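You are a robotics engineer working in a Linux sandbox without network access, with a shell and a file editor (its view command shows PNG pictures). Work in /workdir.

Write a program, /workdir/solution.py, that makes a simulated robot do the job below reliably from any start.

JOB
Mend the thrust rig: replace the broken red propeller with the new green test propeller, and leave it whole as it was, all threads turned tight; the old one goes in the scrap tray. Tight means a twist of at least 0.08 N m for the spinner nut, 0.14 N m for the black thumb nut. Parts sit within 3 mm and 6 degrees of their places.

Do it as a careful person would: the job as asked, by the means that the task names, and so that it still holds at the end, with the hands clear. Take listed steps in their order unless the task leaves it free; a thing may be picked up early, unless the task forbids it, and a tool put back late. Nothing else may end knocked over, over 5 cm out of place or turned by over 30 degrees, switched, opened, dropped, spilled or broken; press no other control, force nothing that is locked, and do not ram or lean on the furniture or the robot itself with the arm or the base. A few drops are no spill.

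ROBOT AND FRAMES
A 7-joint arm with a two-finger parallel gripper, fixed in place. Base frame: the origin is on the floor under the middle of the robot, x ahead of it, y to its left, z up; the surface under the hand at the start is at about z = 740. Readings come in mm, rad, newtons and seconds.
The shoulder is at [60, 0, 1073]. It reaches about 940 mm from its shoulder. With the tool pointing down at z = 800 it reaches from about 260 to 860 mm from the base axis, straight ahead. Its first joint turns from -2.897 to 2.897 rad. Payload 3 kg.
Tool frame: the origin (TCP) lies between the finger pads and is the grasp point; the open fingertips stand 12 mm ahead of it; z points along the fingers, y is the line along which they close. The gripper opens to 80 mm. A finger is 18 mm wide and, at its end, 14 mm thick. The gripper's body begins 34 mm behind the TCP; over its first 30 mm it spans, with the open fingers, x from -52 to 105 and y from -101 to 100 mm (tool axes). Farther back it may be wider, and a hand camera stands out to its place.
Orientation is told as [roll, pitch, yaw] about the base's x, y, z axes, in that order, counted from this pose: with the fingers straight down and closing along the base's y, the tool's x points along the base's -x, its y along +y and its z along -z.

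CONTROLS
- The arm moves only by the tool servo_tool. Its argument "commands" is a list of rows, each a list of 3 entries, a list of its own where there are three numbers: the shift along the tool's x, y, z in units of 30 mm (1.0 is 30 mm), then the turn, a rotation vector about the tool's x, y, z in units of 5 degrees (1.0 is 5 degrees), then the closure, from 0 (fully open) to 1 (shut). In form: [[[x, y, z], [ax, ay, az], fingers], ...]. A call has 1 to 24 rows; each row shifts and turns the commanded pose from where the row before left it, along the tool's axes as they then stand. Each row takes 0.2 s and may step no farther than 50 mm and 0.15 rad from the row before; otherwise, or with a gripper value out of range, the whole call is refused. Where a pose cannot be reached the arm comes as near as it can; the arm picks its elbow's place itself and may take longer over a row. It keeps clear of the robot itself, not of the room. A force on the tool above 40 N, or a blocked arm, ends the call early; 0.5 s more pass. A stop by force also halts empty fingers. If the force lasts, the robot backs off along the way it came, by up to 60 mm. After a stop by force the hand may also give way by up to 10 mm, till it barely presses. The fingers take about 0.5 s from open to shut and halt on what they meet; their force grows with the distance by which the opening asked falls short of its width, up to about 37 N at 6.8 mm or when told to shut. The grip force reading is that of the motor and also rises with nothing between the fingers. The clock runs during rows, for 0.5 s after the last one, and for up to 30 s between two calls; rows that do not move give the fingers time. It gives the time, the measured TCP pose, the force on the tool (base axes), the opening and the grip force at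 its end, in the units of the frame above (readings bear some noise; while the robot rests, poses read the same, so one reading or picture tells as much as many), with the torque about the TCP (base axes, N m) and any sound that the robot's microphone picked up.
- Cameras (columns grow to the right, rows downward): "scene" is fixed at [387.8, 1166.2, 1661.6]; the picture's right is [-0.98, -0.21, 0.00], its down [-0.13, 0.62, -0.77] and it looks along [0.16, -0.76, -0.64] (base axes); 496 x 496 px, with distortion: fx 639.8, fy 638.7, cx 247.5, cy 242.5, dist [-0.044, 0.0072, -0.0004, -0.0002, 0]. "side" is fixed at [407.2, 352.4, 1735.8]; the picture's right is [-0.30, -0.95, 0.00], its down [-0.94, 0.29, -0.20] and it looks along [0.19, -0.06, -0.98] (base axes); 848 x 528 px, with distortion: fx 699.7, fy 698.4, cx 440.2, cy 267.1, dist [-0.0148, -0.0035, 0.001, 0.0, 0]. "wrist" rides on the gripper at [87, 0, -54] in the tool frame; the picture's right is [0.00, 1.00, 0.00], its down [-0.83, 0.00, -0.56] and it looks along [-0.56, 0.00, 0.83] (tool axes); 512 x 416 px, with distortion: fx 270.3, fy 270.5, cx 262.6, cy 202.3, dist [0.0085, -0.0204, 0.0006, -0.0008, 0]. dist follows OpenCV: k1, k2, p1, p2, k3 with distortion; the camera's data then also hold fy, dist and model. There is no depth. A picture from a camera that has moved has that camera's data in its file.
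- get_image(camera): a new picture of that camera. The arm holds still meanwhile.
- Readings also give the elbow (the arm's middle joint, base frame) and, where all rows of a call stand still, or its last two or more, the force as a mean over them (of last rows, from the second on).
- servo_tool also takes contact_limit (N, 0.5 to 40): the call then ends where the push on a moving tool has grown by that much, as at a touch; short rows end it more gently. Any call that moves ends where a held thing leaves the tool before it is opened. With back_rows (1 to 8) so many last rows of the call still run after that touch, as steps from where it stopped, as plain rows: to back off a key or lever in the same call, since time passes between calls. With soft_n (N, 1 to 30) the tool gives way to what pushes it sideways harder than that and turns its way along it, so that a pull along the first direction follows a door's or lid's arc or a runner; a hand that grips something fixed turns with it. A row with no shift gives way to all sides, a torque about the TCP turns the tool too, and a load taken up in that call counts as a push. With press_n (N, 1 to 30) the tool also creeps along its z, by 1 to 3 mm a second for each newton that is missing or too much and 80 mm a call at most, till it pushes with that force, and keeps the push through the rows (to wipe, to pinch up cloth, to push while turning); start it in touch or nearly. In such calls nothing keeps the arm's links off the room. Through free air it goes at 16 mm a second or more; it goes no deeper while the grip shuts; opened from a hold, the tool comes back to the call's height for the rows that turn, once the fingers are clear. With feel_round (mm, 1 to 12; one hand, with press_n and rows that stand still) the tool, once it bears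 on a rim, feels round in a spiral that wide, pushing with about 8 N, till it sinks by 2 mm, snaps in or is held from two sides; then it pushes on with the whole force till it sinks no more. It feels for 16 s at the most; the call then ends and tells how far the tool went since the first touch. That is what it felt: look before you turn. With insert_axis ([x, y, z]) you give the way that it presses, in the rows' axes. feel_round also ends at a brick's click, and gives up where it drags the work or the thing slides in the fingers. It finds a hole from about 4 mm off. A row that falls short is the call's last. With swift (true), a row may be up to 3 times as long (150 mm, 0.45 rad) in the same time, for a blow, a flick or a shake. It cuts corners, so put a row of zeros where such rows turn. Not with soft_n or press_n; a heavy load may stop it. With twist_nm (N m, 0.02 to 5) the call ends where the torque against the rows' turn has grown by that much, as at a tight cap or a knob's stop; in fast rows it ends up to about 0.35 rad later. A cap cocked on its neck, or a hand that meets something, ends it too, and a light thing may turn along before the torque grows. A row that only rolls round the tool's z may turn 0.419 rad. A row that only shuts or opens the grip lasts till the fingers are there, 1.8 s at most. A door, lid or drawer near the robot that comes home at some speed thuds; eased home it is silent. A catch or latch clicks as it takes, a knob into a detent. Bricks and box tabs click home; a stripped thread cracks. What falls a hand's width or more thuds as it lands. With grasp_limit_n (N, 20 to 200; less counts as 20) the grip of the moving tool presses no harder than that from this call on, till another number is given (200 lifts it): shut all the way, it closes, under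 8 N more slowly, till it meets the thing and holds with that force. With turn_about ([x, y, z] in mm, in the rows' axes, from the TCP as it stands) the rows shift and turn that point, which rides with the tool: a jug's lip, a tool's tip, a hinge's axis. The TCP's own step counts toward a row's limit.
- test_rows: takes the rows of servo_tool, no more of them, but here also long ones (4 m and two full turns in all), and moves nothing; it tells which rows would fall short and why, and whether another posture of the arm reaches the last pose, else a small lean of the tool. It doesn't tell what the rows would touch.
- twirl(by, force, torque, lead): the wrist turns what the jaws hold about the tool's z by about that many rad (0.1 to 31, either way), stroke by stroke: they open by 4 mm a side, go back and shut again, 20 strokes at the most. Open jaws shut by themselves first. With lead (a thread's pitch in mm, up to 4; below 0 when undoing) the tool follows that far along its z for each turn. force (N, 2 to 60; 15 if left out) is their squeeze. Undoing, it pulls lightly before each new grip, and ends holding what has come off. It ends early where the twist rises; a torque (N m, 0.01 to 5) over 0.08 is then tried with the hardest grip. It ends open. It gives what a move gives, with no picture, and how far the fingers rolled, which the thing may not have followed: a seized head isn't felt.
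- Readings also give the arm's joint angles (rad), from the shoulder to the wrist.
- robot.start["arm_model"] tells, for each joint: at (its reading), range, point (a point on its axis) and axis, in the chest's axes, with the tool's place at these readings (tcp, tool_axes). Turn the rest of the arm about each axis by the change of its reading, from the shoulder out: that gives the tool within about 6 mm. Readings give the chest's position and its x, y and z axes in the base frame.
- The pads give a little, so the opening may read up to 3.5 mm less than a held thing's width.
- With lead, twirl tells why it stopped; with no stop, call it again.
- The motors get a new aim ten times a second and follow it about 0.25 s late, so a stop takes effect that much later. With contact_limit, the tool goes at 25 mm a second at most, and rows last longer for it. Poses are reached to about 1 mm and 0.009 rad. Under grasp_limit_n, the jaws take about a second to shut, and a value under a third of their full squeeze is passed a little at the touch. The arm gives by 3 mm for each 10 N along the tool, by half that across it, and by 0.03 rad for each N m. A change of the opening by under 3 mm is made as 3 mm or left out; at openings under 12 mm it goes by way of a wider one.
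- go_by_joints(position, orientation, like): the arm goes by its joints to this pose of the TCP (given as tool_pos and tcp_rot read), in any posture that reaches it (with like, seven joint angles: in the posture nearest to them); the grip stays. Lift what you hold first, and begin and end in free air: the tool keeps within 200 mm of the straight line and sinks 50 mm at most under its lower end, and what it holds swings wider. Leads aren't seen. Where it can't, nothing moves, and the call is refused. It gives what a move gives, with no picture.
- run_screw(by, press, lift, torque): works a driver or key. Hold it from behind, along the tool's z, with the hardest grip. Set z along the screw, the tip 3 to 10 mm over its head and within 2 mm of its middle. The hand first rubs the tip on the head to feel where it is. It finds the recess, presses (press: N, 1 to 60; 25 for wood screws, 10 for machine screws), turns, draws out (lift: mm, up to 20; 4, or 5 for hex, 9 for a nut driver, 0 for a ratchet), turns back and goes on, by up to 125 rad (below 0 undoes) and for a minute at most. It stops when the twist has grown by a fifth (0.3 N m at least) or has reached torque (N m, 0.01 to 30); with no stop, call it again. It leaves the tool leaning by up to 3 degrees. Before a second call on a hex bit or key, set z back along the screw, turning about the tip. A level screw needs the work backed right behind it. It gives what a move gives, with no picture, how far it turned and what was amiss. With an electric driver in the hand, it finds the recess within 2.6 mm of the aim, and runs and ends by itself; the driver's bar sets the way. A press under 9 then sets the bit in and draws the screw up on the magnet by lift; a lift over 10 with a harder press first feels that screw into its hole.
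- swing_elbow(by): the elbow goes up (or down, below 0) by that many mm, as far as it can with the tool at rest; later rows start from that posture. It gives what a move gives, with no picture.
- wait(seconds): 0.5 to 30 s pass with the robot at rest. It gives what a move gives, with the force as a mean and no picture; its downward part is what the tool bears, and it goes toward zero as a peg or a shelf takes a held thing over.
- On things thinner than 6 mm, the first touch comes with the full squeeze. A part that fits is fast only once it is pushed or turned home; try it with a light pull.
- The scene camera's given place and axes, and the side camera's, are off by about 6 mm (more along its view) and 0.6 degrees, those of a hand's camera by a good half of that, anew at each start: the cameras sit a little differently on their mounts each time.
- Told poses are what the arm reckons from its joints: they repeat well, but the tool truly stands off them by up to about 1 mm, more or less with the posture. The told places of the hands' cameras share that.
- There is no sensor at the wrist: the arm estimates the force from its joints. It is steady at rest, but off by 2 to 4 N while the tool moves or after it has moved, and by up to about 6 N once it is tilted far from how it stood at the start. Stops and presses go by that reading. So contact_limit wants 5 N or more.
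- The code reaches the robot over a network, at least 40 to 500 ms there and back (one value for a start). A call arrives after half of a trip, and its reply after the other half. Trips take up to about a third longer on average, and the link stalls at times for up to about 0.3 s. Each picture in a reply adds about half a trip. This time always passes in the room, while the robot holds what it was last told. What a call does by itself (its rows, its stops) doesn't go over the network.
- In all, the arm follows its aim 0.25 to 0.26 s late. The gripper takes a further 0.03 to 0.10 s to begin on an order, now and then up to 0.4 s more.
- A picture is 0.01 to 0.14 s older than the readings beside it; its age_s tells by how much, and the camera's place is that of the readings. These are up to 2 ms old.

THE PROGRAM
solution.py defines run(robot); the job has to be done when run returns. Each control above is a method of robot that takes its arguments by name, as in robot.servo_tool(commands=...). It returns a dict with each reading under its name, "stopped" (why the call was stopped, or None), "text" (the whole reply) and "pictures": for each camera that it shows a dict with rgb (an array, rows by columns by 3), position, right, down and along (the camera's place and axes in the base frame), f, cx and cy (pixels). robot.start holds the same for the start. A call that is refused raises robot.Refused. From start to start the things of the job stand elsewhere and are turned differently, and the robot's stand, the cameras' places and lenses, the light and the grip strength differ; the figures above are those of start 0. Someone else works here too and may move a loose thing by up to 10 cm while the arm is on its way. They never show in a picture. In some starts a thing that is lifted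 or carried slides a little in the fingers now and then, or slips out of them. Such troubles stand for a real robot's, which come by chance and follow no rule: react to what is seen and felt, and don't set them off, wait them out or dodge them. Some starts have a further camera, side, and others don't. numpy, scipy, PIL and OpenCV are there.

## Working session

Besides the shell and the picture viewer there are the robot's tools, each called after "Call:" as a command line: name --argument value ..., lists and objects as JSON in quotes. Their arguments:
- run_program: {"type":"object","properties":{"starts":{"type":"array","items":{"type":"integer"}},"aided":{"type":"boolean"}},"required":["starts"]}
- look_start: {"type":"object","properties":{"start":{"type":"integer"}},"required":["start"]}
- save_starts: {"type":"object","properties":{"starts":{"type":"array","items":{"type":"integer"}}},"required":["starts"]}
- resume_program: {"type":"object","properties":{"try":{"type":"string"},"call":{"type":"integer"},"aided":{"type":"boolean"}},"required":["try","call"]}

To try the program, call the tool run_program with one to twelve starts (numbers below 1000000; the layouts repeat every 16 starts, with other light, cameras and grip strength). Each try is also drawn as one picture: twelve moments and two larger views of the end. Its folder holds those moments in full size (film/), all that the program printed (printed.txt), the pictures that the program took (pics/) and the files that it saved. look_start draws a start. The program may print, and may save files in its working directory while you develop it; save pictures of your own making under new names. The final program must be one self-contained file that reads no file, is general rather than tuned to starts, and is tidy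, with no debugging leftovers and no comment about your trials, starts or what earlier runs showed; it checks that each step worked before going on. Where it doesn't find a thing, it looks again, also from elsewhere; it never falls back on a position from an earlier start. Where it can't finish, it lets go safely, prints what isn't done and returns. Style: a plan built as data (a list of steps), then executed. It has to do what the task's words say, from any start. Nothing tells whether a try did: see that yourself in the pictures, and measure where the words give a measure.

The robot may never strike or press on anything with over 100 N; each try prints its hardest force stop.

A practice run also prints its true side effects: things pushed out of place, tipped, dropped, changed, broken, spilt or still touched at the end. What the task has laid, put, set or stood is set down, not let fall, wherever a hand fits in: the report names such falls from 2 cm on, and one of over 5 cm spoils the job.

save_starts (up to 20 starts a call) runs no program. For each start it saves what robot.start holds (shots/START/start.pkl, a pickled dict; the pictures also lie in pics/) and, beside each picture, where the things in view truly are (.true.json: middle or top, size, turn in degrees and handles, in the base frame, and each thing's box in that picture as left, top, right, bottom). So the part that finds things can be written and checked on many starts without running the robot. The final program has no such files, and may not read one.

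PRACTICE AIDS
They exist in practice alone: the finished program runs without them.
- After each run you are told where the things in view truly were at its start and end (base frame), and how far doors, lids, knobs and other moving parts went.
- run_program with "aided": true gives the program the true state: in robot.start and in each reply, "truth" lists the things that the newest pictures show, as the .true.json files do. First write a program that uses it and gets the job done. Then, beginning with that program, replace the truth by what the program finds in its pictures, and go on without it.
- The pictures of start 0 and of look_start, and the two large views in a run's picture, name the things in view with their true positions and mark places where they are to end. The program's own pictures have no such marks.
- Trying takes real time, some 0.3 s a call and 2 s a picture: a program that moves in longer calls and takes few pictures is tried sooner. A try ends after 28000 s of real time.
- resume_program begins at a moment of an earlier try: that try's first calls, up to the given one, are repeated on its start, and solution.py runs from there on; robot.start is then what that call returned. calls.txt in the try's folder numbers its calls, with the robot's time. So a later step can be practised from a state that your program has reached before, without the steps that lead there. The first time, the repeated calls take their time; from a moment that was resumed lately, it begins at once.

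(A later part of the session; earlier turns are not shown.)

```bash
cd /workdir; cat src/a_head.py; sed -n 1,330p src/b_see.py
```

```text
"""Mend the thrust rig: swap the broken red propeller for the green one.

The job is the list PLAN at the end of this file. Lengths are in mm, angles in
rad, places in the base frame. Heights of parts count from the bench top.
"""
from contextlib import suppress
from dataclasses import dataclass
from itertools import product

import cv2
import numpy as np
from scipy import ndimage
from scipy.spatial.transform import Rotation

UP = np.array([0.0, 0.0, 1.0])
NO_TILT = np.zeros(3)

# The rig, as built.
BENCH = 740.0                      # first guess; a touch on the guard sets it right
GUARD_SEAT = 99.0                  # the guard's underside on its posts
GUARD_THICK, GUARD_TALL = 5.0, 22.0
GUARD_RINGS = ((66.0, 70.0), (40.0, 44.0))
BAR_HALF, SPOKE_HALF = 8.0, 2.7
POST_SPAN, STUD_TOP = 82.0, 113.5
HUB_SEAT, HUB_TALL, HUB_WIDE = 66.0, 9.3, 14.0
SHAFT_TOP = 81.7
PLATE_TOP = 6.0
PEG_SEAT = 18.0
TRAY_SIZE, TRAY_FLOOR, TRAY_RIM = (170.0, 110.0), 4.0, 30.0
LEAD = 0.8                         # of all three threads

# Upright solids: x and y of the middle, half length, half width, rounding, bottom, top. The rig's x points back.
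FITTINGS = [(0, 0, 72, 105, 0, 0, PLATE_TOP),
            (-46, -45, 17, 25, 0, 0, 18), (29, 0, 39, 8, 0, 0, 42), (36, 49, 15, 19, 0, 0, 14),
            (0, 0, 0, 0, 19, 28, 46), (0, 0, 0, 0, 15, 46, HUB_SEAT), (0, 0, 0, 0, 3, HUB_SEAT, SHAFT_TOP),
            (0, POST_SPAN, 0, 0, 6.5, 0, STUD_TOP), (0, -POST_SPAN, 0, 0, 6.5, 0, STUD_TOP)]
TRAY = ([(0, 0, TRAY_SIZE[0] / 2, TRAY_SIZE[1] / 2, 0, 0, TRAY_FLOOR)]
        + [(side * TRAY_SIZE[0] / 2, 0, 0, TRAY_SIZE[1] / 2, 2, 0, TRAY_RIM) for side in (1, -1)]
        + [(0, side * TRAY_SIZE[1] / 2, TRAY_SIZE[0] / 2, 0, 2, 0, TRAY_RIM) for side in (1, -1)])
CLUTTER = 38.0                     # the height allowed for whatever else lies on the bench

# The hand, as boxes in its own frame that reach back without end: x from and to, y from and to, the front's z.
HAND = [(-22, 22, -103, 103, -34), (-53, -22, -18, 18, -43), (22, 70, -8, 8, -68), (70, 106, -15, 15, -48),
        (-47, 47, -103, 47, -108), (-110, 110, -110, 110, -148)]
TIP = 12.0                         # fingertips ahead of the TCP
MARGIN = 16.0                      # how much wider than a part the jaws open
PITCH_RANGE = (-0.7, 0.52)         # how far the hand can lean back and ahead with its fingers on the bench
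LIGHT, WRENCH, FIRM = 20, 36, 200  # grip limits: to run a nut down, to pull it up, to carry


class Trouble(Exception):
    """Something went wrong that a step may try again."""


class GiveUp(Exception):
    """The job cannot go on."""


def turn(vector):
    return Rotation.from_rotvec(vector).as_matrix()


def spin(angle):
    return turn(UP * angle)


def heading(angle):
    return np.array([np.cos(angle), np.sin(angle), 0.0])


def at_height(place, z):
    return np.array([place[0], place[1], z], float)


def apart(a, b):
    return float(np.hypot(a[0] - b[0], a[1] - b[1]))


def distances(points, place):
    return np.hypot(points[..., 0] - place[0], points[..., 1] - place[1])


def direction(vector):
    return float(np.arctan2(vector[1], vector[0]))


def nearest_angle(angle, to, period=2 * np.pi):
    return angle + period * np.round((to - angle) / period)


def fill(solids, foot=(0, 0, 0), yaw=0.0):
    """Points all through these solids, set up at `foot`."""
    points = []
    for x, y, long, wide, rounding, bottom, top in solids:
        spans = (-long - rounding, long + rounding), (-wide - rounding, wide + rounding), (bottom, top)
        ticks = [np.linspace(low, high, int((high - low) / 5) + 2) for low, high in spans]
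        grid = np.stack(np.meshgrid(*ticks), -1).reshape(-1, 3)
        beyond = np.linalg.norm(np.maximum(np.abs(grid[:, :2]) - (long, wide), 0), axis=1)
        points.append(grid[beyond <= rounding + 1.5] + (x, y, 0))
    return np.concatenate(points) @ spin(yaw).T + foot


# ---------------------------------------------------------------- pictures

def camera_pose(picture):
    return np.array(picture['position'], float), np.array([picture[key] for key in ('right', 'down', 'along')], float).T


class View:
    """A picture with its camera. `mount` corrects the camera's told place, axes and focal length."""

    def __init__(self, picture, mount=None, tool=None):
        self.picture, self.tool = picture, tool
        self.rgb = np.asarray(picture['rgb'], np.float32)
        self.middle = np.array([picture['cx'], picture['cy']], float)
        self.dist = np.array(picture.get('dist', np.zeros(5)), float)
        self.correct(np.zeros(7) if mount is None else mount)
        self.last_row = self.rgb.shape[0] - 2
        if tool is not None:
            self.last_row = self.project(tool[0] + tool[1] @ [9.0, 0.0, TIP])[1] - 10

    def correct(self, mount):
        told = self.picture
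        eye, axes = camera_pose(told)
        self.eye, self.axes = eye + axes @ mount[:3], axes @ turn(mount[3:6])
        self.focal = np.array([told['f'], told.get('fy', told['f'])]) * (1 + mount[6])
        return self

    def project(self, points):
        seen = (np.asarray(points, float) - self.eye) @ self.axes
        x, y = (np.clip(seen[..., i] / np.maximum(seen[..., 2], 1e-3), -1.5, 1.5) for i in (0, 1))
        k1, k2, p1, p2, k3 = self.dist
        rr = x * x + y * y
        gain = 1 + rr * (k1 + rr * (k2 + rr * k3))
        bent = [x * gain + 2 * p1 * x * y + p2 * (rr + 2 * x * x),
                y * gain + 2 * p2 * x * y + p1 * (rr + 2 * y * y)]
        return np.stack(bent, -1) * self.focal + self.middle

    def sample(self, pixels):
        pixels = pixels.astype(np.float32)
        return cv2.remap(self.rgb, pixels[..., 0], pixels[..., 1], cv2.INTER_LINEAR)

    def shows(self, pixels, past_fingers=False):
        last = self.rgb.shape[0] - 2 if past_fingers else self.last_row
        x, y = pixels[..., 0], pixels[..., 1]
        return (x > 1) & (x < self.rgb.shape[1] - 2) & (y > 1) & (y < last)


class Chart:
    """A view redrawn from straight above, true to scale on the plane through `centre`."""

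    def __init__(self, view, centre, half, step, past_fingers=False, tilt=NO_TILT):
        self.step, self.eye = step, view.eye
        ticks = np.arange(-half, half + step / 2, step)
        self.points = centre + np.stack(np.meshgrid(ticks, ticks), -1) @ turn(tilt).T[:2]
        pixels = view.project(self.points)
        self.rgb = view.sample(pixels)
        self.known = view.shows(pixels, past_fingers)

    def offsets(self, reach):
        ticks = np.arange(-round(reach / self.step), round(reach / self.step) + 1) * self.step
        return np.meshgrid(ticks, ticks)

    def mean(self, values, kernel, least=0.5):
        """The mean of `values` under `kernel` at each place; 0 where too little of it is in view."""
        kernel = kernel.astype(np.float32) / kernel.sum()
        seen, total = (cv2.filter2D(layer.astype(np.float32), -1, kernel, borderType=cv2.BORDER_CONSTANT)
                       for layer in (self.known, values * self.known))
        return np.where(seen > least, total / np.maximum(seen, 1e-3), 0.0)

    def hidden_by(self, points, margin=5.0):
        """Where these points, and all within `margin` of them, show in a level chart."""
        corner, rays = self.points[0, 0], points[points[:, 2] < self.eye[2] - 10] - self.eye
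        cells = np.round((self.eye + rays * (corner[2] - self.eye[2]) / rays[:, 2:] - corner) / self.step).astype(int)
        cells = cells[((cells[:, :2] >= 0) & (cells[:, :2] < len(self.points))).all(1)]
        if not len(cells):
            return np.zeros_like(self.known)
        free = np.ones_like(self.known)
        free[cells[:, 1], cells[:, 0]] = False
        return ndimage.distance_transform_edt(free) * self.step < margin

    def peak(self, score):
        best = np.unravel_index(np.argmax(score), score.shape)
        top = ndimage.label(score >= 0.95 * score[best])[0]
        return self.points[top == top[best]].mean(0), float(score[best])

    def blobs(self, mask, bridge=0.0, skip=False):
        """The patches of `mask` as (points, share of bare wood round them, not counting `skip`)."""
        mask = mask & self.known
        reach = int(round(bridge / self.step))
        joined = ndimage.binary_dilation(mask, iterations=reach) if reach else mask
        labels, _ = ndimage.label(joined, np.ones((3, 3)))
        wood, rim, skip = wooden(self), int(np.ceil(12 / self.step)), np.broadcast_to(skip, mask.shape)
        found = []
        for number, box in enumerate(ndimage.find_objects(labels), 1):
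            box = tuple(slice(max(part.start - rim, 0), part.stop + rim) for part in box)
            own = labels[box] == number
            if (own & mask[box]).sum() * self.step ** 2 >= 18:
                away = ndimage.distance_transform_edt(~own) * self.step
                band = (away > 5) & (away <= 12) & ~skip[box]
                found.append((self.points[box][own & mask[box]], wood[box][band].sum() / max(band.sum(), 1)))
        return found


def channels(rgb):
    return rgb[..., 0], rgb[..., 1], rgb[..., 2]


def yellowness(rgb):
    r, g, b = channels(rgb)
    return (np.minimum(r, g) - b) / (np.maximum(r, g) + 20)


def greenness(rgb):
    r, g, b = channels(rgb)
    return (g - np.maximum(r, b)) / (g + 20)


def redness(rgb):
    r, g, b = channels(rgb)
    return (r - np.maximum(g, b) - 2.5 * np.abs(g - b)) / (r + 20)


def warmth(rgb):
    r, _, b = channels(rgb)
    return (r - b) / (r + 10)


def wood_tone(chart):
    """The warmth and the brightness of the bench top in this chart."""
    r, g, b = channels(chart.rgb)
    warm = warmth(chart.rgb)
    likely = chart.known & (warm > 0.2) & (warm < 0.6) & (g > b) & (r >= g) & (r > 50)
    if not likely.any():
        return 0.4, 150.0
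    return float(np.median(warm[likely])), float(np.median(r[likely]))


def wooden(chart):
    tone, _ = wood_tone(chart)
    r, g, b = channels(chart.rgb)
    warm, hue = warmth(chart.rgb), (g - b) / np.maximum(r - b, 1)
    return chart.known & (warm > 0.5 * tone) & (warm < tone + 0.22) & (hue > 0.25) & (hue < 1.0)


def greyish(chart):
    return (warmth(chart.rgb) < 0.5 * wood_tone(chart)[0]) & (greenness(chart.rgb) < 0.12)


@dataclass
class Sighting:
    place: np.ndarray
    yaw: float = 0.0
    score: float = 1.0
    length: float = 0.0
    width: float = 0.0
    tilt: np.ndarray = None
    eye: np.ndarray = None


def spread(points, score=1.0):
    """The middle, the long axis and the extent of a patch."""
    middle = points.mean(0)
    off = points[:, :2] - middle[:2]
    minor, major = np.linalg.eigh(off.T @ off)[1].T
    return Sighting(middle, direction(major), score, np.ptp(off @ major), np.ptp(off @ minor))


def find_guard(view, centre, half, tilt=NO_TILT):
    """The guard's rings on the plane of `centre`; the yaw is that of its bar."""
    chart = Chart(view, centre, half + 90, 2.0, past_fingers=True, tilt=tilt)
    ink = np.clip((yellowness(chart.rgb) - 0.22) / 0.23, 0, 1)
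    radius = np.hypot(*chart.offsets(84))
    rings = [chart.mean(ink, (radius > low - 1) & (radius < high + 1), 0.7) for low, high in GUARD_RINGS]
    gaps = ((radius > 50) & (radius < 60)) | ((radius > 76) & (radius < 84)) | ((radius > 26) & (radius < 34))
    place, score = chart.peak(np.minimum(*rings) - chart.mean(ink, gaps))
    if score < 0.3:
        return None
    off = (chart.points - place) @ turn(tilt)
    near = (np.abs(np.linalg.norm(off, axis=-1) - 43) < 19) & chart.known
    angles = np.radians(np.arange(0, 180, 2))
    bars = [ink[near][np.abs(off[near] @ heading(angle + np.pi / 2)) < BAR_HALF].sum() for angle in angles]
    return Sighting(place, float(angles[np.argmax(bars)]), score, tilt=tilt)


def find_tray(view, centre, half, rig):
    """A grey oblong of the tray's size with wood round it, not the rig's plate."""
    chart = Chart(view, centre, half + 120, 4.0)
    grey, wood = greyish(chart), wooden(chart)
    dark = chart.rgb.max(-1) < 0.28 * wood_tone(chart)[1]
    allowed = distances(chart.points, rig) > 140
    x, y = chart.offsets(124)
    best = None
    for yaw in np.radians(np.arange(0, 180, 4)):
        beyond = np.maximum(np.abs(x * np.cos(yaw) + y * np.sin(yaw)) - TRAY_SIZE[0] / 2,
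                            np.abs(y * np.cos(yaw) - x * np.sin(yaw)) - TRAY_SIZE[1] / 2)
        inside = chart.mean(grey & ~dark, beyond < -20, 0.8) * chart.mean(grey, (beyond >= -20) & (beyond < 0), 0.8)
        place, score = chart.peak(inside * chart.mean(wood, (beyond > 2) & (beyond < 22), 0.7) * allowed)
        if score > 0.45 and (best is None or score > best.score):
            best = Sighting(place, float(yaw), score)
    return best


def find_propeller(view, centre, half, colour, length, rig):
    """A long, thin patch of the propeller's colour; a green one must lie on wood or at the rig."""
    chart = Chart(view, centre, half + 70, max(half / 250, 0.7))
    for least in (0.15, 0.3, 0.45):
        found = [spread(points, wood) for points, wood in chart.blobs(colour(chart.rgb) > least, bridge=7)]
        found = [one for one in found if 0.75 < one.length / length < 1.3 and one.width < 30
                 and (one.score > 0.55 or colour is redness or apart(one.place, rig) < 140)]
        if found:
            return min(found, key=lambda one: abs(one.length / length - 1) - one.score)
    return None


def find_hole(view, centre, half=6.0):
    """The dark bore in the top of a hub or nut, on the plane of `centre`."""
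    chart = Chart(view, centre, half + 7, 0.2, past_fingers=True)
    light = np.log(chart.rgb[..., 1] + 15)
    radius = np.hypot(*chart.offsets(5))
    rise = chart.mean(light, (radius > 3.0) & (radius < 4.6)) - chart.mean(light, (radius > 1.3) & (radius < 2.4))
    rise[distances(chart.points, centre) > half] = 0
    place, score = chart.peak(rise)
    return Sighting(place, score=score) if score > 0.2 else None


def find_nuts(view, centre, half, black, solids):
    """Thumb nuts (black) or the spinner (shiny): small patches that are greyer than the wood round them."""
    chart = Chart(view, centre, half + 25, max(half / 300, 0.5))
    rgb = ndimage.gaussian_filter(chart.rgb, (0.6 / chart.step, 0.6 / chart.step, 0))
    hidden = chart.hidden_by(solids)
    wood = wooden(chart) & ~hidden & (rgb[..., 0] > 0.4 * wood_tone(chart)[1])
    near_wood = np.hypot(*chart.offsets(30)) < 30
    ground = np.stack([chart.mean(layer * wood, near_wood, 0.1) for layer in channels(rgb)], -1)
    ground /= np.maximum(chart.mean(wood, near_wood, 0.1), 0.05)[..., None]
    grey = 1 - warmth(rgb) / np.maximum(warmth(ground), 0.1)
    level = rgb[..., 1] / np.maximum(ground[..., 1], 10)
    mask = ~hidden & (rgb[..., 2] - rgb[..., 1] < 0.2 * rgb.max(-1) + 6) & (greenness(rgb) < 0.12)
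    if black:
        mask &= ((grey > 0.45) & (level < 0.72)) | (level < 0.25)
        mask = ndimage.binary_opening(mask, np.hypot(*chart.offsets(3)) <= 3)
    else:
        mask &= (grey > 0.28) & (level > 0.66)
    narrowest, widest, longest = (8, 27, 40) if black else (4, 22, 32)
    found = [(spread(points, wood), len(points) * chart.step ** 2) for points, wood in chart.blobs(mask, skip=hidden)]
    return [one for one, area in found if one.score > 0.6 and narrowest < one.width < widest and one.length < longest
            and area > 0.55 * one.width * one.length]


def find_changes(before, after, centre, ignored):
    """Where a nut may have come to lie between two pictures from one place, apart from the points `ignored`."""
    old, new = (Chart(view, centre, 380, 1.25) for view in (before, after))
    blades = np.max([colour(chart.rgb) for colour in (redness, greenness) for chart in (old, new)], 0) > 0.2
    known = old.known & new.known & ~new.hidden_by(ignored, 10) & ~ndimage.binary_dilation(blades, iterations=3)
    was, now = (np.log(ndimage.gaussian_filter(chart.rgb, (0.8, 0.8, 0)) + 20) for chart in (old, new))
    now -= np.median((now - was)[known], axis=0)
    low, high = ndimage.minimum_filter(was, (5, 5, 1)), ndimage.maximum_filter(was, (5, 5, 1))
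    change = np.clip(np.maximum(low - now, now - high).max(-1), 0, 0.4) * known
    radius = np.hypot(*new.offsets(32))
    lone = new.mean(change, radius < 10) - 3 * new.mean(change, (radius > 20) & (radius < 32), 0.2)
    found = []
    while len(found) < 3 and lone.max() > 0.07:
        place, score = new.peak(lone)
        found.append(Sighting(place, score=score, eye=after.eye))
        lone[distances(new.points, place) < 30] = 0
    return found


# ---------------------------------------------------------------- fitting the guard's outline

def guard_outline():
    """Points on the guard's upper edges and their outward normals, in its own frame."""
    points, normals = [], []
    for ring in GUARD_RINGS:
        angles = np.radians(np.arange(2, 360, 5))
        angles = angles[(np.abs(np.sin(angles)) * ring[0] > 13) & (np.abs(np.cos(angles)) * ring[0] > 6)]
        for radius, side in zip(ring, (-1, 1)):
            points += [heading(angle) * radius for angle in angles]
            normals += [heading(angle) * side for angle in angles]
    for sx, sy in ((1, 1), (1, -1), (-1, 1), (-1, -1)):
        for along in (26, 30, 34, 48, 52, 56, 60):
            points += [(sx * along, sy * BAR_HALF, 0), (sx * SPOKE_HALF, sy * along, 0)]
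            normals += [(0, sy, 0), (sx, 0, 0)]
    return np.array(points, float) + UP * GUARD_THICK, np.array(normals, float)


def silhouette(view, place, axes, outline):
    """Where the outline shows in the picture, and the picture's direction out of the guard there."""
    points, normals = outline[0] @ axes.T + place, outline[1] @ axes.T
    wall_shows = np.sum((view.eye - points) * normals, 1) > 0
    points = points - np.outer(wall_shows * (GUARD_THICK - 0.4), axes[:, 2])
    pixels = view.project(points)
    run = view.project(points + np.cross(axes[:, 2], normals)) - pixels
    out = run[:, ::-1] * [1, -1] / (np.linalg.norm(run, axis=1)[:, None] + 1e-9)
    return pixels, out * np.sign(np.sum(out * (view.project(points + normals) - pixels), 1))[:, None]


def yellow_edges(view, pixels, out, reach):
    """Along each direction, the place within `reach` pixels where yellow gives way to the background."""
    steps = np.arange(-reach - 3, reach + 3.01, 0.25)
    lines = pixels[:, None] + out[:, None] * steps[:, None]
    colours = view.sample(lines)
    ink, offsets, each = yellowness(colours), steps[12:-12], np.arange(len(pixels))
    fall = (ink[:, 8:-16] - ink[:, 16:-8]) * (ink[:, 4:-20] > 0.32) * (ink[:, 20:-4] < 0.35)
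    best = np.argmax(fall * (1 - 0.3 * (offsets / reach) ** 2), 1)
    across = colours[each[:, None], best[:, None] + np.arange(2, 23)]
    profile = np.einsum('ijk,ik->ij', across, across[:, 0] - across[:, -1])
    inner, outer = profile[:, :3].mean(1, keepdims=True), profile[:, -3:].mean(1, keepdims=True)
    covered = np.clip((profile - outer) / (inner - outer + 1e-6), 0, 1).sum(1)
    found = pixels + out * (offsets[best] + (covered - 10.5) / 4)[:, None]
    return found, (fall[each, best] > 0.1) & view.shows(lines, past_fingers=True).all(1)


def fit_guard(arrange, guess, spreads, reaches=(22, 14, 8, 4, 2, 2)):
    """Adjust the numbers `guess` till the outline lies on the yellow edges.

    arrange(numbers) gives (view, place, axes) for each picture. Returns the
    numbers and, for each picture, the share of the outline that matches.
    """
    outline, numbers = guard_outline(), np.array(guess, float)
    for reach in reaches:
        seen = []
        for view, place, axes in arrange(numbers):
            pixels, out = silhouette(view, place, axes, outline)
            seen.append((*yellow_edges(view, pixels, out, reach), out))

        def misses(trial):
            return [np.sum((found - silhouette(*scene, outline)[0]) * out, 1)[good]
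                    for scene, (found, good, out) in zip(arrange(trial), seen)]

        for _ in range(2):
            miss = np.concatenate(misses(numbers))
```

```bash
cd /workdir; sed -n 330,373p src/b_see.py; cat src/c_arm.py
```

```text
            miss = np.concatenate(misses(numbers))
            slope = np.array([np.concatenate(misses(numbers + nudge)) - miss
                              for nudge in np.diag(spreads) * 1e-3]).T * 1e3
            weighed = slope.T / (1 + (6 * miss / reach) ** 2)
            numbers -= spreads * np.linalg.solve(weighed @ slope + np.eye(len(numbers)),
                                                 weighed @ miss + (numbers - guess) / spreads)
    return numbers, [np.sum(np.abs(miss) < 1) / len(outline[0]) for miss in misses(numbers)]


def calibrate(views, rough):
    """The hand camera's mount and the guard's place, from pictures of the guard all round."""
    def arrange(numbers):
        place = at_height(numbers, rough.place[2])
        return [(view.correct(numbers[3:]), place, spin(numbers[2])) for view in views]

    guess = np.r_[rough.place[:2], rough.yaw, np.zeros(7)]
    spreads = np.array([20, 20, 0.2, 4, 4, 4, 0.008, 0.008, 0.008, 0.003])
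    numbers, shares = fit_guard(arrange, guess, spreads)
    return numbers[3:], Sighting(at_height(numbers, rough.place[2]), numbers[2], float(np.median(shares)))


def locate_guard(view, place, axes, give, rock):
    """The guard's place and axes near the given ones: `give` mm along x, y, z and `rock` rad about them."""
    def arrange(numbers):
        return [(view, place + numbers[:3], turn(numbers[3:]) @ axes)]

    numbers, shares = fit_guard(arrange, np.zeros(6), np.r_[give, rock].astype(float))
    return (*arrange(numbers)[0][1:], shares[0])


def find_leaning_guard(view, centre, out):
    """The guard at any height over `centre`, level or on a slant that falls roughly along the bearing `out`."""
    tilts = [NO_TILT] + [np.cross(UP, heading(out + aside)) * slant
                         for slant in (0.2, 0.45, 0.7) for aside in (-0.9, 0, 0.9)]
    rough = [find_guard(view, centre + UP * height, 110, tilt) for height in range(3, 130, 18) for tilt in tilts]
    fits = [locate_guard(view, seen.place - UP * 3, turn(seen.tilt) @ spin(seen.yaw), [10, 10, 10], [0.2, 0.2, 0.2])
            for seen in sorted(filter(None, rough), key=lambda seen: -seen.score)[:4]]
    place, axes, share = max(fits, key=lambda fit: fit[2], default=(None, None, 0.0))
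    if share < 0.18:
        return None
    yaw, tilt = yaw_and_tilt(axes @ HAND_DOWN, 0.0)
    return Sighting(place + UP * 3, yaw, share, tilt=tilt)


# ---------------------------------------------------------------- the arm

HAND_DOWN = np.diag([-1.0, 1.0, -1.0])
TWIST_RANGE = (-1.85, 3.45)        # the hand's yaw less the arm's bearing, as the wrist allows
WRIST_BEND = 1.84                  # the forearm's dip and the hand's outward tilt together
STROKE = TWIST_RANGE[1] - TWIST_RANGE[0]


def orientation(yaw, tilt=NO_TILT):
    return turn(tilt) @ spin(yaw) @ HAND_DOWN


def yaw_and_tilt(axes, near):
    side = np.cross(-UP, axes[:, 2])
    tilt = side * np.arcsin(np.linalg.norm(side)) / max(np.linalg.norm(side), 1e-9)
    level = turn(-tilt) @ axes @ HAND_DOWN
    return float(nearest_angle(direction(level[:, 0]), near)), tilt


def pitched(yaw, pitch):
    """The tilt that keeps the jaws level; above 0, the fingers point ahead and the camera dips."""
    return np.cross(heading(yaw), UP) * pitch


def hover(tilt):
    """The height of the TCP at which the fingertips just clear a level surface."""
    angle = np.linalg.norm(tilt)
    return (TIP + 1.5) * np.cos(angle) + 9 * np.sin(angle)


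def hand_gaps(points, place, yaw, tilt, opening):
    """How near each piece of the hand comes to the points, at this pose and on its way there along its own axis."""
    fingers = [(-wide, wide, *sorted((side * opening / 2, side * (opening / 2 + thick))), front)
               for wide, thick, front in ((9.5, 14.5, TIP), (11, 27, -8)) for side in (1, -1)]
    x, y, z = ((points - place) @ orientation(yaw, tilt)).T
    return np.sqrt([np.min((x - x.clip(left, right)) ** 2 + (y - y.clip(low, high)) ** 2 + (z - front).clip(0) ** 2,
                           initial=1e4) for left, right, low, high, front in HAND + fingers])


class Arm:
    """Moves in the base frame. A pose is a place, a yaw and a small tilt (a rotation vector)."""

    def __init__(self, robot):
        self.robot, self.now = robot, robot.start
        joints = np.array(robot.start['arm_model']['point'], float)
        self.shoulder = np.array(robot.start['chest position'], float) + joints[1]
        self.upper, self.fore = np.linalg.norm(joints[3] - joints[1]), np.linalg.norm(joints[5] - joints[3])
        self.closure = float(np.clip(1 - self.opening / 80, 0, 1))
        self.mount = np.zeros(7)
        eye, axes = camera_pose(robot.start['pictures']['wrist'])
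        self.seen_by_camera = axes.T @ (self.place - eye), axes.T @ self.axes
        self.sync()

    @property
    def place(self):
        return np.array(self.now['tool_pos'], float)

    @property
    def axes(self):
        return Rotation.from_euler('xyz', self.now['tcp_rot']).as_matrix() @ HAND_DOWN

    @property
    def opening(self):
        return self.now['opening']

    @property
    def empty(self):
        return self.opening < 1.5

    def measured(self):
        joints = self.now['joint angles']
        return (self.place, *yaw_and_tilt(self.axes, joints[0] + joints[2] - joints[6]))

    def sync(self):
        self.aim, self.yaw, self.tilt = self.measured()

    def call(self, control, **arguments):
        try:
            reply = getattr(self.robot, control)(**arguments)
        except self.robot.Refused as refusal:
            self.sync()
            raise Trouble(f'{control} was refused: {refusal}')
        if 'tool_pos' in reply:
            self.now = reply
        return reply

    def look(self, camera='wrist'):
        picture = self.call('get_image', camera=camera)['pictures'][camera]
        if camera != 'wrist':
            return View(picture)
        eye, axes = camera_pose(picture)
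        return View(picture, self.mount, (eye + axes @ self.seen_by_camera[0], axes @ self.seen_by_camera[1]))

    def bearing(self, place):
        return direction(place - self.shoulder)

    def can_turn(self, place, yaw):
        return TWIST_RANGE[0] <= yaw - self.bearing(place) <= TWIST_RANGE[1]

    def wrist(self, place, tilt):
        """The wrist's place from the shoulder, and how much farther the arm could stretch."""
        wrist = place + turn(tilt) @ (207 * UP - 88 * heading(self.bearing(place))) - self.shoulder
        return wrist, self.upper + self.fore - 3 - np.linalg.norm(wrist)

    def reaches(self, place, tilt):
        """Whether the pose is neither too far for the arm, nor folds its elbow or bends its wrist back too much."""
        wrist, slack = self.wrist(place, tilt)
        span = np.linalg.norm(wrist)
        if slack < 0 or span < 235:
            return False
        forearm_dip = (np.arccos((span ** 2 + self.fore ** 2 - self.upper ** 2) / (2 * span * self.fore))
                       - np.arcsin(wrist[2] / span))
        return forearm_dip + np.dot(tilt, pitched(self.bearing(place), 1)) < WRIST_BEND

    def lean(self, place):
        """The least outward tilt of the hand that brings `place` within reach."""
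        for angle in np.radians(np.arange(0, 25, 0.25)):
            tilt = pitched(self.bearing(place), angle)
            if self.wrist(place, tilt)[1] >= 0:
                break
        return tilt

    def row(self, place, yaw, tilt):
        before = orientation(self.yaw, self.tilt)
        shift = before.T @ (place - self.aim)
        swing = Rotation.from_matrix(before.T @ orientation(yaw, tilt)).as_rotvec()
        self.aim, self.yaw, self.tilt = place, yaw, tilt
        return [(shift / 30).tolist(), (swing / np.radians(5)).tolist(), self.closure]

    def path(self, place, yaw=None, tilt=None, step=45.0, sweep=0.14):
        """Rows in a straight line; a long way is eased at both ends."""
        start = self.aim, self.yaw, self.tilt
        way = (place - self.aim, 0.0 if yaw is None else yaw - self.yaw, NO_TILT if tilt is None else tilt - self.tilt)
        rows = max(np.linalg.norm(way[0]) / step, (abs(way[1]) + np.linalg.norm(way[2])) / sweep, 1)
        eased = step > 20 and rows > 1
        shares = np.linspace(0, 1, int(np.ceil(rows * 1.5 + 1 if eased else rows)) + 1)[1:]
        if eased:
            shares = shares ** 2 * (3 - 2 * shares)
        return [self.row(*(first + share * part for first, part in zip(start, way))) for share in shares]

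    def back(self, by):
        """The place that far back along the hand's own axis."""
        return self.aim + turn(self.tilt) @ UP * by

    def roll(self, yaw, rise=0.0, sweep=0.41):
        """Rows that turn the hand about its own axis."""
        return self.path(self.back(rise), yaw, step=1.0, sweep=sweep)

    def rest(self, rows=1):
        return [[[0, 0, 0], [0, 0, 0], self.closure]] * rows

    def jaws(self, width):
        self.closure = float(np.clip(1 - width / 80, 0, 1))
        return self.rest()

    def send(self, rows, **options):
        """Run the rows; returns why they were stopped, if they were."""
        for first in range(0, len(rows), 24):
            stopped = self.call('servo_tool', commands=rows[first:first + 24], **options)['stopped']
            if stopped:
                self.sync()
                return stopped
        return None

    def run(self, rows, **options):
        stopped = self.send(rows, **options)
        if stopped:
            raise Trouble(stopped)

    def creep(self, place, yaw=None, tilt=None, limit=12):
        """Go slowly where something could be in the way."""
        self.run(self.path(place, yaw, tilt, step=5.0) + self.rest(), contact_limit=limit)

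    def square_elbow(self):
        """In free air: bring the elbow back over the line from the shoulder to the hand, if it has drifted aside.

        A hand that is rolled far round draws the elbow aside by itself, so the drift can only be told otherwise.
        """
        joints, aim = np.array(self.now['joint angles']), self.aim
        if abs(joints[2]) > 0.3 and abs(self.yaw - self.bearing(aim)) < 1:
            self.run(self.path(self.back(50)) + self.rest())
            joints[[0, 2, 4, 6]] = self.bearing(aim), 0, 0, self.bearing(aim) - self.yaw
            with suppress(Trouble):
                self.call('go_by_joints', position=self.now['tool_pos'], orientation=self.now['tcp_rot'],
                          like=joints.tolist())
            yaw, tilt = self.yaw, self.tilt
            self.sync()
            self.run(self.path(aim, yaw, tilt) + self.rest())

    def settle(self, place, yaw, tilt, within=0.3, tries=4):
        """Close the last millimetre to a pose in free air.

        The arm ignores small steps and overshoots the way it came, so each try
        backs off and comes in again by the same way, aimed against the last miss.
        """
        back = UP * 2.6 + heading(self.bearing(place) + np.pi / 2) * 1.5
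        for _ in range(tries):
            at, at_yaw, at_tilt = self.measured()
            miss = place - at
            if (np.linalg.norm(miss * [1, 1, 0.5]) < within and abs(yaw - at_yaw) < within / 40
                    and np.linalg.norm(tilt - at_tilt) < within / 30):
                return
            if np.linalg.norm(miss) > 4:
                raise Trouble('the hand does not get to its place')
            aim = self.aim + miss
            self.run(self.path(aim + back, self.yaw + yaw - at_yaw, self.tilt + tilt - at_tilt) + self.rest()
                     + self.path(aim) + self.rest())

    def close_in(self, place, yaw, tilt):
        self.sync()
        self.creep(place, yaw, tilt)
        self.settle(place, yaw, tilt)

    def touch(self, floor, limit=5):
        """Go down till the hand bears on something; returns its height there, or None at `floor`."""
        for _ in range(6):
            reach = min(self.aim[2] - floor, 19.0)
            if reach < 0.2:
                return None
            self.send(self.path(self.aim - UP * reach, step=0.8), contact_limit=limit)
            height = self.place[2]
            self.send(self.path(self.aim - UP * 1.6) + self.rest())
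            if height - self.place[2] < 0.7:
                height = self.place[2]
                self.send(self.path(self.aim + UP * 1.2))
                return height
        return None

    def grip(self, force):
        self.run(self.jaws(0) + self.rest(), grasp_limit_n=force)
        return self.opening
```

```bash
cd /workdir; sed -n 1,400p src/d_job.py
```

```text
# ---------------------------------------------------------------- the job

@dataclass
class Part:
    name: str
    shape: list                    # upright solids on its foot
    wide: float                    # between the jaws
    tall: float
    middle: float                  # height over its foot at which it shows in a picture
    grip: float                    # height of the TCP over its foot
    seat: float                    # height of its foot on the rig
    reach: float                   # its radius, with the fingers round it
    along: float = 0.0             # its place along the guard's bar
    door: tuple = (-150, 0, 0)     # from its home to where it is carried on and off the rig, in the rig's axes
    across: float = 0.0            # between jaws that stand a quarter turn off, unless it is round
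    tight: float = 0.0             # the twist asked for, N m
    lead_in: float = 0.0           # height over its seat at which it rests on the bare thread
    colour: object = None
    length: float = 0.0
    on_rig: bool = True
    fell: bool = False             # it has slipped from the fingers, and so may lie anyhow
    place: np.ndarray = None       # its foot, where last seen or put
    yaw: float = 0.0
    home: np.ndarray = None        # its foot on the rig
    spot: np.ndarray = None        # the place on the bench that is kept for it
    rise: float = 0.0              # how far a nut stands over its seat
    in_hand: np.ndarray = None     # its foot in the hand's frame
    askew: float = 0.0             # its yaw less the hand's
    lean: np.ndarray = None        # the hand's tilt, at yaw 0, with which it stands upright
    sag: float = 0.0               # how far it may hang below its foot in the hand

    @property
    def at_home(self):
        """On the rig, or lying loose where it belongs."""
        return self.on_rig or apart(self.place, self.home) < 8

    def width(self, askew=None):
        """What comes between the jaws when they stand that much askew."""
        askew = self.askew if askew is None else askew
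        return max(self.wide, self.wide * abs(np.cos(askew)) + self.across * abs(np.sin(askew)))


def rig_parts():
    nut = dict(grip=13.5, reach=26, lead_in=5.0)
    thumb = dict(nut, shape=[(0, 0, 0, 0, 10, 0, 12)], wide=20.0, tall=12.0, middle=8.0, tight=0.14,
                 seat=GUARD_SEAT + GUARD_THICK)
    guard = [(0, 0, 0, 0, 70, 0, GUARD_THICK), (0, 0, 83, 0, BAR_HALF, 0, GUARD_THICK), (0, 0, 8, 0, 9, 0, GUARD_TALL)]
    blades = dict(shape=[(0, 0, 55, 0, 9, 0, 10)], wide=HUB_WIDE, tall=HUB_TALL, middle=5.0, grip=13.7,
                  seat=HUB_SEAT, reach=65, across=40.0)
    parts = [Part('near thumb nut', along=-POST_SPAN, door=(-46, -46, 0), **thumb),
             Part('far thumb nut', along=POST_SPAN, door=(-90, 0, 0), **thumb),
             Part('guard', guard, wide=17.5, tall=GUARD_TALL, middle=3.0, grip=19.0, seat=GUARD_SEAT, reach=92,
                  across=34.0),
             Part('spinner nut', [(0, 0, 0, 0, 7.5, 0, 21)], wide=15.0, tall=21.0, middle=15.0, seat=75.8,
                  door=(-150, 60, 0), tight=0.08, **nut),
             Part('red propeller', colour=redness, length=104, **blades),
             Part('green propeller', colour=greenness, length=127, on_rig=False, **blades)]
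    return {part.name: part for part in parts}


class Job:
    CLEAR = 165.0                  # height of the TCP at which the hand clears the rig
    CONE = 0.45                    # half of a stroke that swings the leaning hand round a nut

    def __init__(self, robot):
        self.arm = Arm(robot)
        self.cameras = [name for name in ('side', 'scene') if name in robot.start['pictures']]
        self.parts = rig_parts()
        self.guard, self.spinner = self.parts['guard'], self.parts['spinner nut']
        self.propellers = [part for part in self.parts.values() if part.colour]
        self.nuts = [part for part in self.parts.values() if part.tight]
        self.bench = BENCH
        self.rig = self.tray = self.held = None
        self.away = None           # the bearing from the rig's front to its back
        self.blade_yaw = None      # how the old blades stood
        self.grid = self.bare = self.clutter = None
        self.before = None         # pictures of the rig, and the nuts as they lay in them
        self.vain_grips = []

    # ------------------------------------------------------------ getting about

    def level(self, place, height):
        return at_height(place, self.bench + height)

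    def over(self, place, tilt):
        """Where a hand that backs out of `place` along its own axis is clear of the rig, however it is rolled."""
        back, clear = turn(tilt) @ UP, self.CLEAR + 60 * max(np.linalg.norm(tilt) - 0.15, 0)
        return place + back * max(self.bench + clear - place[2], 0) / back[2]

    def rise(self):
        arm = self.arm
        over = self.over(arm.aim, arm.tilt)
        if arm.place[2] < over[2] - 3:
            arm.creep(over) if np.linalg.norm(arm.tilt) > 0.2 else arm.run(arm.path(over, step=25))

    def travel(self, place, yaw, tilt=None):
        """Out, across, and slowly in along the hand's axis to `place`."""
        arm = self.arm
        self.rise()
        arm.sync()
        if tilt is None:
            tilt = max(arm.lean(place), arm.lean(self.over(place, NO_TILT)), key=np.linalg.norm)
        over, rows = self.over(place, tilt), []
        if abs(yaw - arm.yaw) > 1.5 and arm.can_turn(arm.aim, yaw):
            rows = arm.path(arm.aim, tilt=arm.lean(arm.aim)) + arm.roll(yaw)
        arm.run(rows + arm.path(over, yaw, tilt) + arm.rest())
        arm.square_elbow()
        if place[2] < over[2]:
            if np.linalg.norm(arm.place - over) + 100 * np.linalg.norm(arm.measured()[2] - tilt) > 12:
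                raise Trouble('the arm does not get over its goal')
            arm.creep(place)

    def solids(self, but):
        """Points all through the rig, the tray and the parts other than `but`."""
        things = [(FITTINGS, self.level(self.rig.place, 0), self.away),
                  (TRAY, self.level(self.tray.place, 0), self.tray.yaw)] if self.tray else []
        things += [(part.shape, part.place, part.yaw) for part in self.parts.values() if part is not but]
        return np.concatenate([fill(*thing) for thing in things])

    def clear_height(self, solids, place, yaw, tilt):
        """The least height of the TCP at which the hand and the held part pass over all that is there."""
        part = self.held
        foot = orientation(yaw, tilt) @ part.in_hand
        solids = solids[distances(solids, place) < 220]
        on_wood = self.room(part, place) > part.reach + 6 and np.linalg.norm(tilt) < 0.2
        ground = np.max(solids[distances(solids, place + foot) < part.reach + 6, 2] - self.bench,
                        initial=3 if on_wood else CLUTTER)
        least, height = ground + 7 + 0.35 * part.tall + part.sag - foot[2], self.CLEAR
        while height > least:
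            gap = hand_gaps(solids, self.level(place, height), yaw, tilt, part.width()).min()
            if gap < 9:
                break
            height -= gap - 7
        return max(height, least)

    def door(self, part):
        return part.home + spin(self.away) @ part.door

    def carry(self, place, yaw, tilt):
        """Take the held part to over `place`, no higher than things require, so that a fall would be short."""
        arm, part, rows = self.arm, self.held, []
        solids = self.solids(part)
        arm.sync()
        while arm.aim[2] < self.bench + self.clear_height(solids, arm.aim, arm.yaw, arm.tilt) - 12:
            rows += arm.path(arm.back(14), step=20)
        by_door = (apart(arm.aim, part.home) < 20) != (apart(place, part.home) < 20)
        stops = np.array([arm.aim] + [self.door(part)] * by_door + [place])
        marks = np.cumsum([0] + [apart(*leg) + 0.01 for leg in zip(stops, stops[1:])])
        leans = spin(-arm.yaw) @ arm.tilt, spin(-yaw) @ tilt
        count = max(marks[-1] / 14, (abs(yaw - arm.yaw) + np.linalg.norm(leans[1] - leans[0])) / 0.13)
        way = []
        for share in np.linspace(0, 1, int(count) + 2):
            turned = arm.yaw + (yaw - arm.yaw) * share
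            way.append((np.array([np.interp(share * marks[-1], marks, axis) for axis in stops.T]),
                        turned, spin(turned) @ (leans[0] + (leans[1] - leans[0]) * share)))
        heights = [self.clear_height(solids, *pose) for pose in way]
        for (point, *axes), height in zip(way[1:], np.maximum(heights[:-1], heights[1:])):
            if abs(self.bench + height - arm.aim[2]) > 4:
                rows += arm.path(self.level(arm.aim, height), step=20)
            rows += arm.path(self.level(point, height), *axes, step=20)
        arm.run(rows + arm.rest())
        self.check_hold()

    def roomiest(self, part, choices, shut=False):
        """Of the poses (place, yaw, tilt, cost) at a part, the one in reach where the hand is least hemmed in."""
        arm = self.arm
        choices = [(place, yaw, tilt, cost) for place, yaw, tilt, cost in choices if arm.can_turn(place, yaw)
                   and arm.reaches(place, tilt) and arm.reaches(self.over(place, tilt), tilt)]
        if not choices:
            raise Trouble(f'the {part.name} is out of reach')
        clouds = [points[distances(points, choices[0][0]) < 300] for points in (self.solids(part), self.clutter)]

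        def hemmed_in(place, yaw, tilt, cost):
            opening = 0 if shut else part.width(None if self.held else part.yaw - yaw) + MARGIN
            known, other = (hand_gaps(points[points[:, 2] > place[2] - hover(tilt) + 1], place, yaw, tilt, opening)
                            for points in clouds)
            if known[:len(HAND)].min() < 1.5:
                return np.inf
            return cost + np.sum(400 * np.exp(-known / 2) + 60 * np.exp(-other / 2))

        costs = [hemmed_in(*choice) for choice in choices]
        if min(costs) == np.inf:
            raise Trouble(f'there is no room for the hand at the {part.name}')
        return choices[np.argmin(costs)][:3]

    def yaws_along(self, place, yaw):
        """The hand's yaws along a line, each with a cost that favours the camera on the robot's side."""
        bearing = self.arm.bearing(place)
        choices = nearest_angle(yaw, bearing, np.pi) + np.pi * np.arange(-1, 2)
        return [(one, 2 * abs(one - bearing - 0.3)) for one in choices]

    # ------------------------------------------------------------ looking for things

    def look_at(self, place, height, yaw=None):
        """A picture from the hand, with `place` well in front of the fingers."""
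        yaw = self.arm.bearing(place) if yaw is None else yaw
        self.travel(self.level(place - heading(yaw) * height / 7, height), yaw)
        return self.arm.look()

    def lookouts(self):
        """Pictures from high over the bench, beginning near the rig."""
        arm = self.arm
        first = arm.bearing(self.rig.place if self.rig else arm.place)
        for radius, aside in ((480, 0), (480, -0.55), (480, 0.55), (620, 0), (620, -0.5), (380, -1.1), (380, 1.1)):
            self.travel(self.level(arm.shoulder + heading(first + aside) * radius, 310), first + aside)
            yield arm.look()

    def overviews(self):
        """Pictures of the rig from two fixed places before it."""
        self.rise()
        self.arm.run(self.arm.jaws(80))
        for before, height in ((90, 175), (170, 330)):
            self.travel(self.level(self.rig.place - heading(self.away) * before, height), self.away)
            yield self.arm.look()

    def confirm(self, find, height, hint):
        """Look at a likely place from close by, and follow up what shows near it."""
        for _ in range(3):
            if hint is None or apart(hint, self.arm.shoulder) > 880:
                break
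            at_rig = self.away is not None and apart(hint, self.rig.place) < 150
            view = self.look_at(hint, 190 + max(height - 40, 0), self.away if at_rig else None)
            seen = find(view, self.level(hint, height), 130)
            if seen and apart(seen.place, hint) < 30:
                seen.eye = view.eye
                return seen
            hint = seen and seen.place
        return None

    def search(self, name, find, height, last=None):
        """Find a thing: where it was, else with the room's cameras, else from all over the bench."""
        def hints():
            yield last
            middle = self.level(self.rig.place if self.rig else self.arm.place, height)
            for camera in self.cameras:
                yield find(self.arm.look(camera), middle, 600)
            for view in self.lookouts():
                yield find(view, self.level(self.arm.place + heading(self.arm.yaw) * 60, height), 350)

        for hint in filter(None, hints()):
            seen = self.confirm(find, height, hint.place)
            if seen:
                return seen
        raise Trouble(f'the {name} is not to be seen')

    def finder(self, part):
        if part is self.guard:
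            return find_guard
        if part.colour:
            return lambda *where: find_propeller(*where, part.colour, part.length, self.rig.place)
        solids = self.solids(part)
        others = self.clutter[distances(self.clutter, self.rig.place) > 200]

        def find(view, centre, half):
            found = [one for one in find_nuts(view, centre, half, bool(part.along), solids)
                     if distances(others, one.place).min(initial=99) > 6 or apart(one.place, part.place) < 15]
            return min(found, key=lambda one: apart(one.place, part.place if half > 200 else centre), default=None)
        return find

    def note_scene(self):
        """Keep pictures of the rig, by which a nut that falls can be told from all else."""
        self.before = list(self.overviews()), [fill(nut.shape, nut.place) for nut in self.nuts]

    def find_fallen(self, part):
        """Look for a part that may have come down on or near the rig."""
        plate, find = self.level(self.rig.place, PLATE_TOP + 4), self.finder(part)
        for old, view in zip(self.before[0], self.overviews()):
            if part is self.guard:
                seen = find_leaning_guard(view, self.level(plate - heading(self.away) * 70, 0), self.away + np.pi)
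            elif part.colour:
                seen = find(view, plate, 160)
            else:
                seen = self.find_fallen_nut(part, old, view)
            if seen:
                seen.eye = view.eye if seen.eye is None else seen.eye
                return seen
        return None

    def find_fallen_nut(self, nut, old, view):
        """A change on bare wood has to look like the nut; on anything else it is taken on trust, for a while."""
        solids = self.solids(nut)
        ignored = self.before[1] + [fill(other.shape, other.place) for other in self.nuts if other is not nut]
        for change in find_changes(old, view, self.level(self.rig.place, PLATE_TOP + 4), np.concatenate(ignored)):
            if distances(solids, change.place).min() > 20:
                seen = self.confirm(self.finder(nut), nut.middle, change.place)
                if seen:
                    return seen
            elif sum(apart(place, change.place) < 20 for place, _, _ in self.vain_grips) < 4:
                return change
        return None

    def seek(self, part):
        find, height = self.finder(part), part.place[2] - self.bench + part.middle
        seen = self.confirm(find, height, part.place)
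        if part.fell and (not seen or apart(seen.place, self.rig.place) < 175):
            fallen = self.find_fallen(part)
            if fallen and (not seen or part is self.guard or apart(fallen.place, seen.place) > 15):
                seen = fallen
        seen = seen or self.search(part.name, find, height)
        part.place, part.yaw = at_height(seen.place, part.place[2]), seen.yaw
        return seen

    def come_close(self, part, seen, yaw, over):
        """Stand `over` the bench above a loose part, and see that it is still there."""
        for _ in range(3):
            last, seen = seen, self.finder(part)(self.look_at(seen.place, over, yaw), seen.place, 40)
            if seen is None:
                break
            if apart(seen.place, last.place) < 7:
                return seen
        raise Trouble(f'the {part.name} is not where it was seen')

    # ------------------------------------------------------------ holding and letting go

    def shut_on(self, part, force=FIRM):
        if abs(self.arm.grip(force) - part.width()) > 3.5:
            raise Trouble(f'the jaws did not get the {part.name}')

    def check_hold(self):
        part = self.held
        if part and self.arm.empty:
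            self.note_left(part, fell=True)
            raise Trouble(f'the {part.name} slipped from the fingers')

    def note_left(self, part, fell=False):
        arm = self.arm
        part.place, part.yaw = self.level(arm.place + arm.axes @ part.in_hand, 0), arm.yaw + part.askew
        part.fell, self.held = part.fell or fell, None

    def lift(self, part, foot, by, sag=0.0):
        """Draw a gripped part straight up, off whatever its foot stands on."""
        arm = self.arm
        _, yaw, tilt = arm.measured()
        part.in_hand, part.lean, part.sag = arm.axes.T @ (foot - arm.place) * [1, 0, 1], spin(-yaw) @ tilt, sag
        if arm.send(arm.path(arm.aim + UP * by, step=2.0), contact_limit=11 if part.tight else 18) and not arm.empty:
            part.on_rig = part.at_home and not sag
            raise Trouble(f'the {part.name} sticks')
        self.held, part.on_rig = part, False
        self.check_hold()

    def let_go(self, part):
        arm = self.arm
        arm.run(arm.jaws(max(arm.opening, part.wide) + 14) + arm.rest())
        self.held = None
        arm.sync()
        arm.creep(arm.back(part.tall + 14))

    def lower_onto(self, part, place, yaws):
        """Bring the held part, upright and at the best of the (yaw, cost), down till it stands at `place`."""
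        arm, choices = self.arm, []
        for yaw, cost in yaws:
            tilt = spin(yaw) @ part.lean
            pose = place - orientation(yaw, tilt) @ part.in_hand
            choices.append((pose, yaw, max(tilt, arm.lean(pose), key=np.linalg.norm), cost))
        try:
            pose, yaw, tilt = self.roomiest(part, choices)
        except Trouble:
            self.shun(place, 20)
            raise
        self.carry(pose, yaw, tilt)
        if arm.aim[2] > pose[2] + 18 + part.sag:
            arm.creep(pose + UP * (14 + part.sag))
        height = arm.touch(place[2] + TIP - 3)
        self.check_hold()
        if height is None or height > pose[2] + 4 + 0.35 * part.tall + part.sag:
            self.shun(place, 20)
            raise Trouble(f'the {part.name} did not come to stand')

    def set_aside(self, part):
        """Stand the held part on its spot, or on another if something has come to lie there."""
        if part.spot is None or self.room(part, part.spot) < part.reach + 4:
            part.spot = self.free_spot(part)
        self.lower_onto(part, part.spot, [(self.arm.yaw + more, 3 * abs(more)) for more in np.arange(-16, 17) * 0.2])
        self.note_left(part)
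        self.let_go(part)

    def recover(self):
        """After a trouble: keep what is safely held, leave all else, and get clear."""
        arm = self.arm
        arm.sync()
        if self.held and arm.empty:
            self.note_left(self.held, fell=True)
        if self.held:
            arm.send(arm.path(arm.back(20), step=5.0), contact_limit=20)
        else:
            arm.send(arm.jaws(min(max(arm.opening + 8, 30), 80)) + arm.rest())
            arm.send(arm.path(self.over(arm.aim, arm.tilt), step=5.0), contact_limit=20)

    def stand_down(self):
        """Put down whatever is held, on a free spot or else right below, and take the hand up."""
        for last_resort in (False, False, True):
            try:
                self.recover()
                if self.held and last_resort:
                    self.arm.send(self.arm.path(self.level(self.arm.aim, TIP), step=5.0), contact_limit=6)
                    self.let_go(self.held)
                elif self.held:
                    self.set_aside(self.held)
                return self.rise()
            except Exception as trouble:
```

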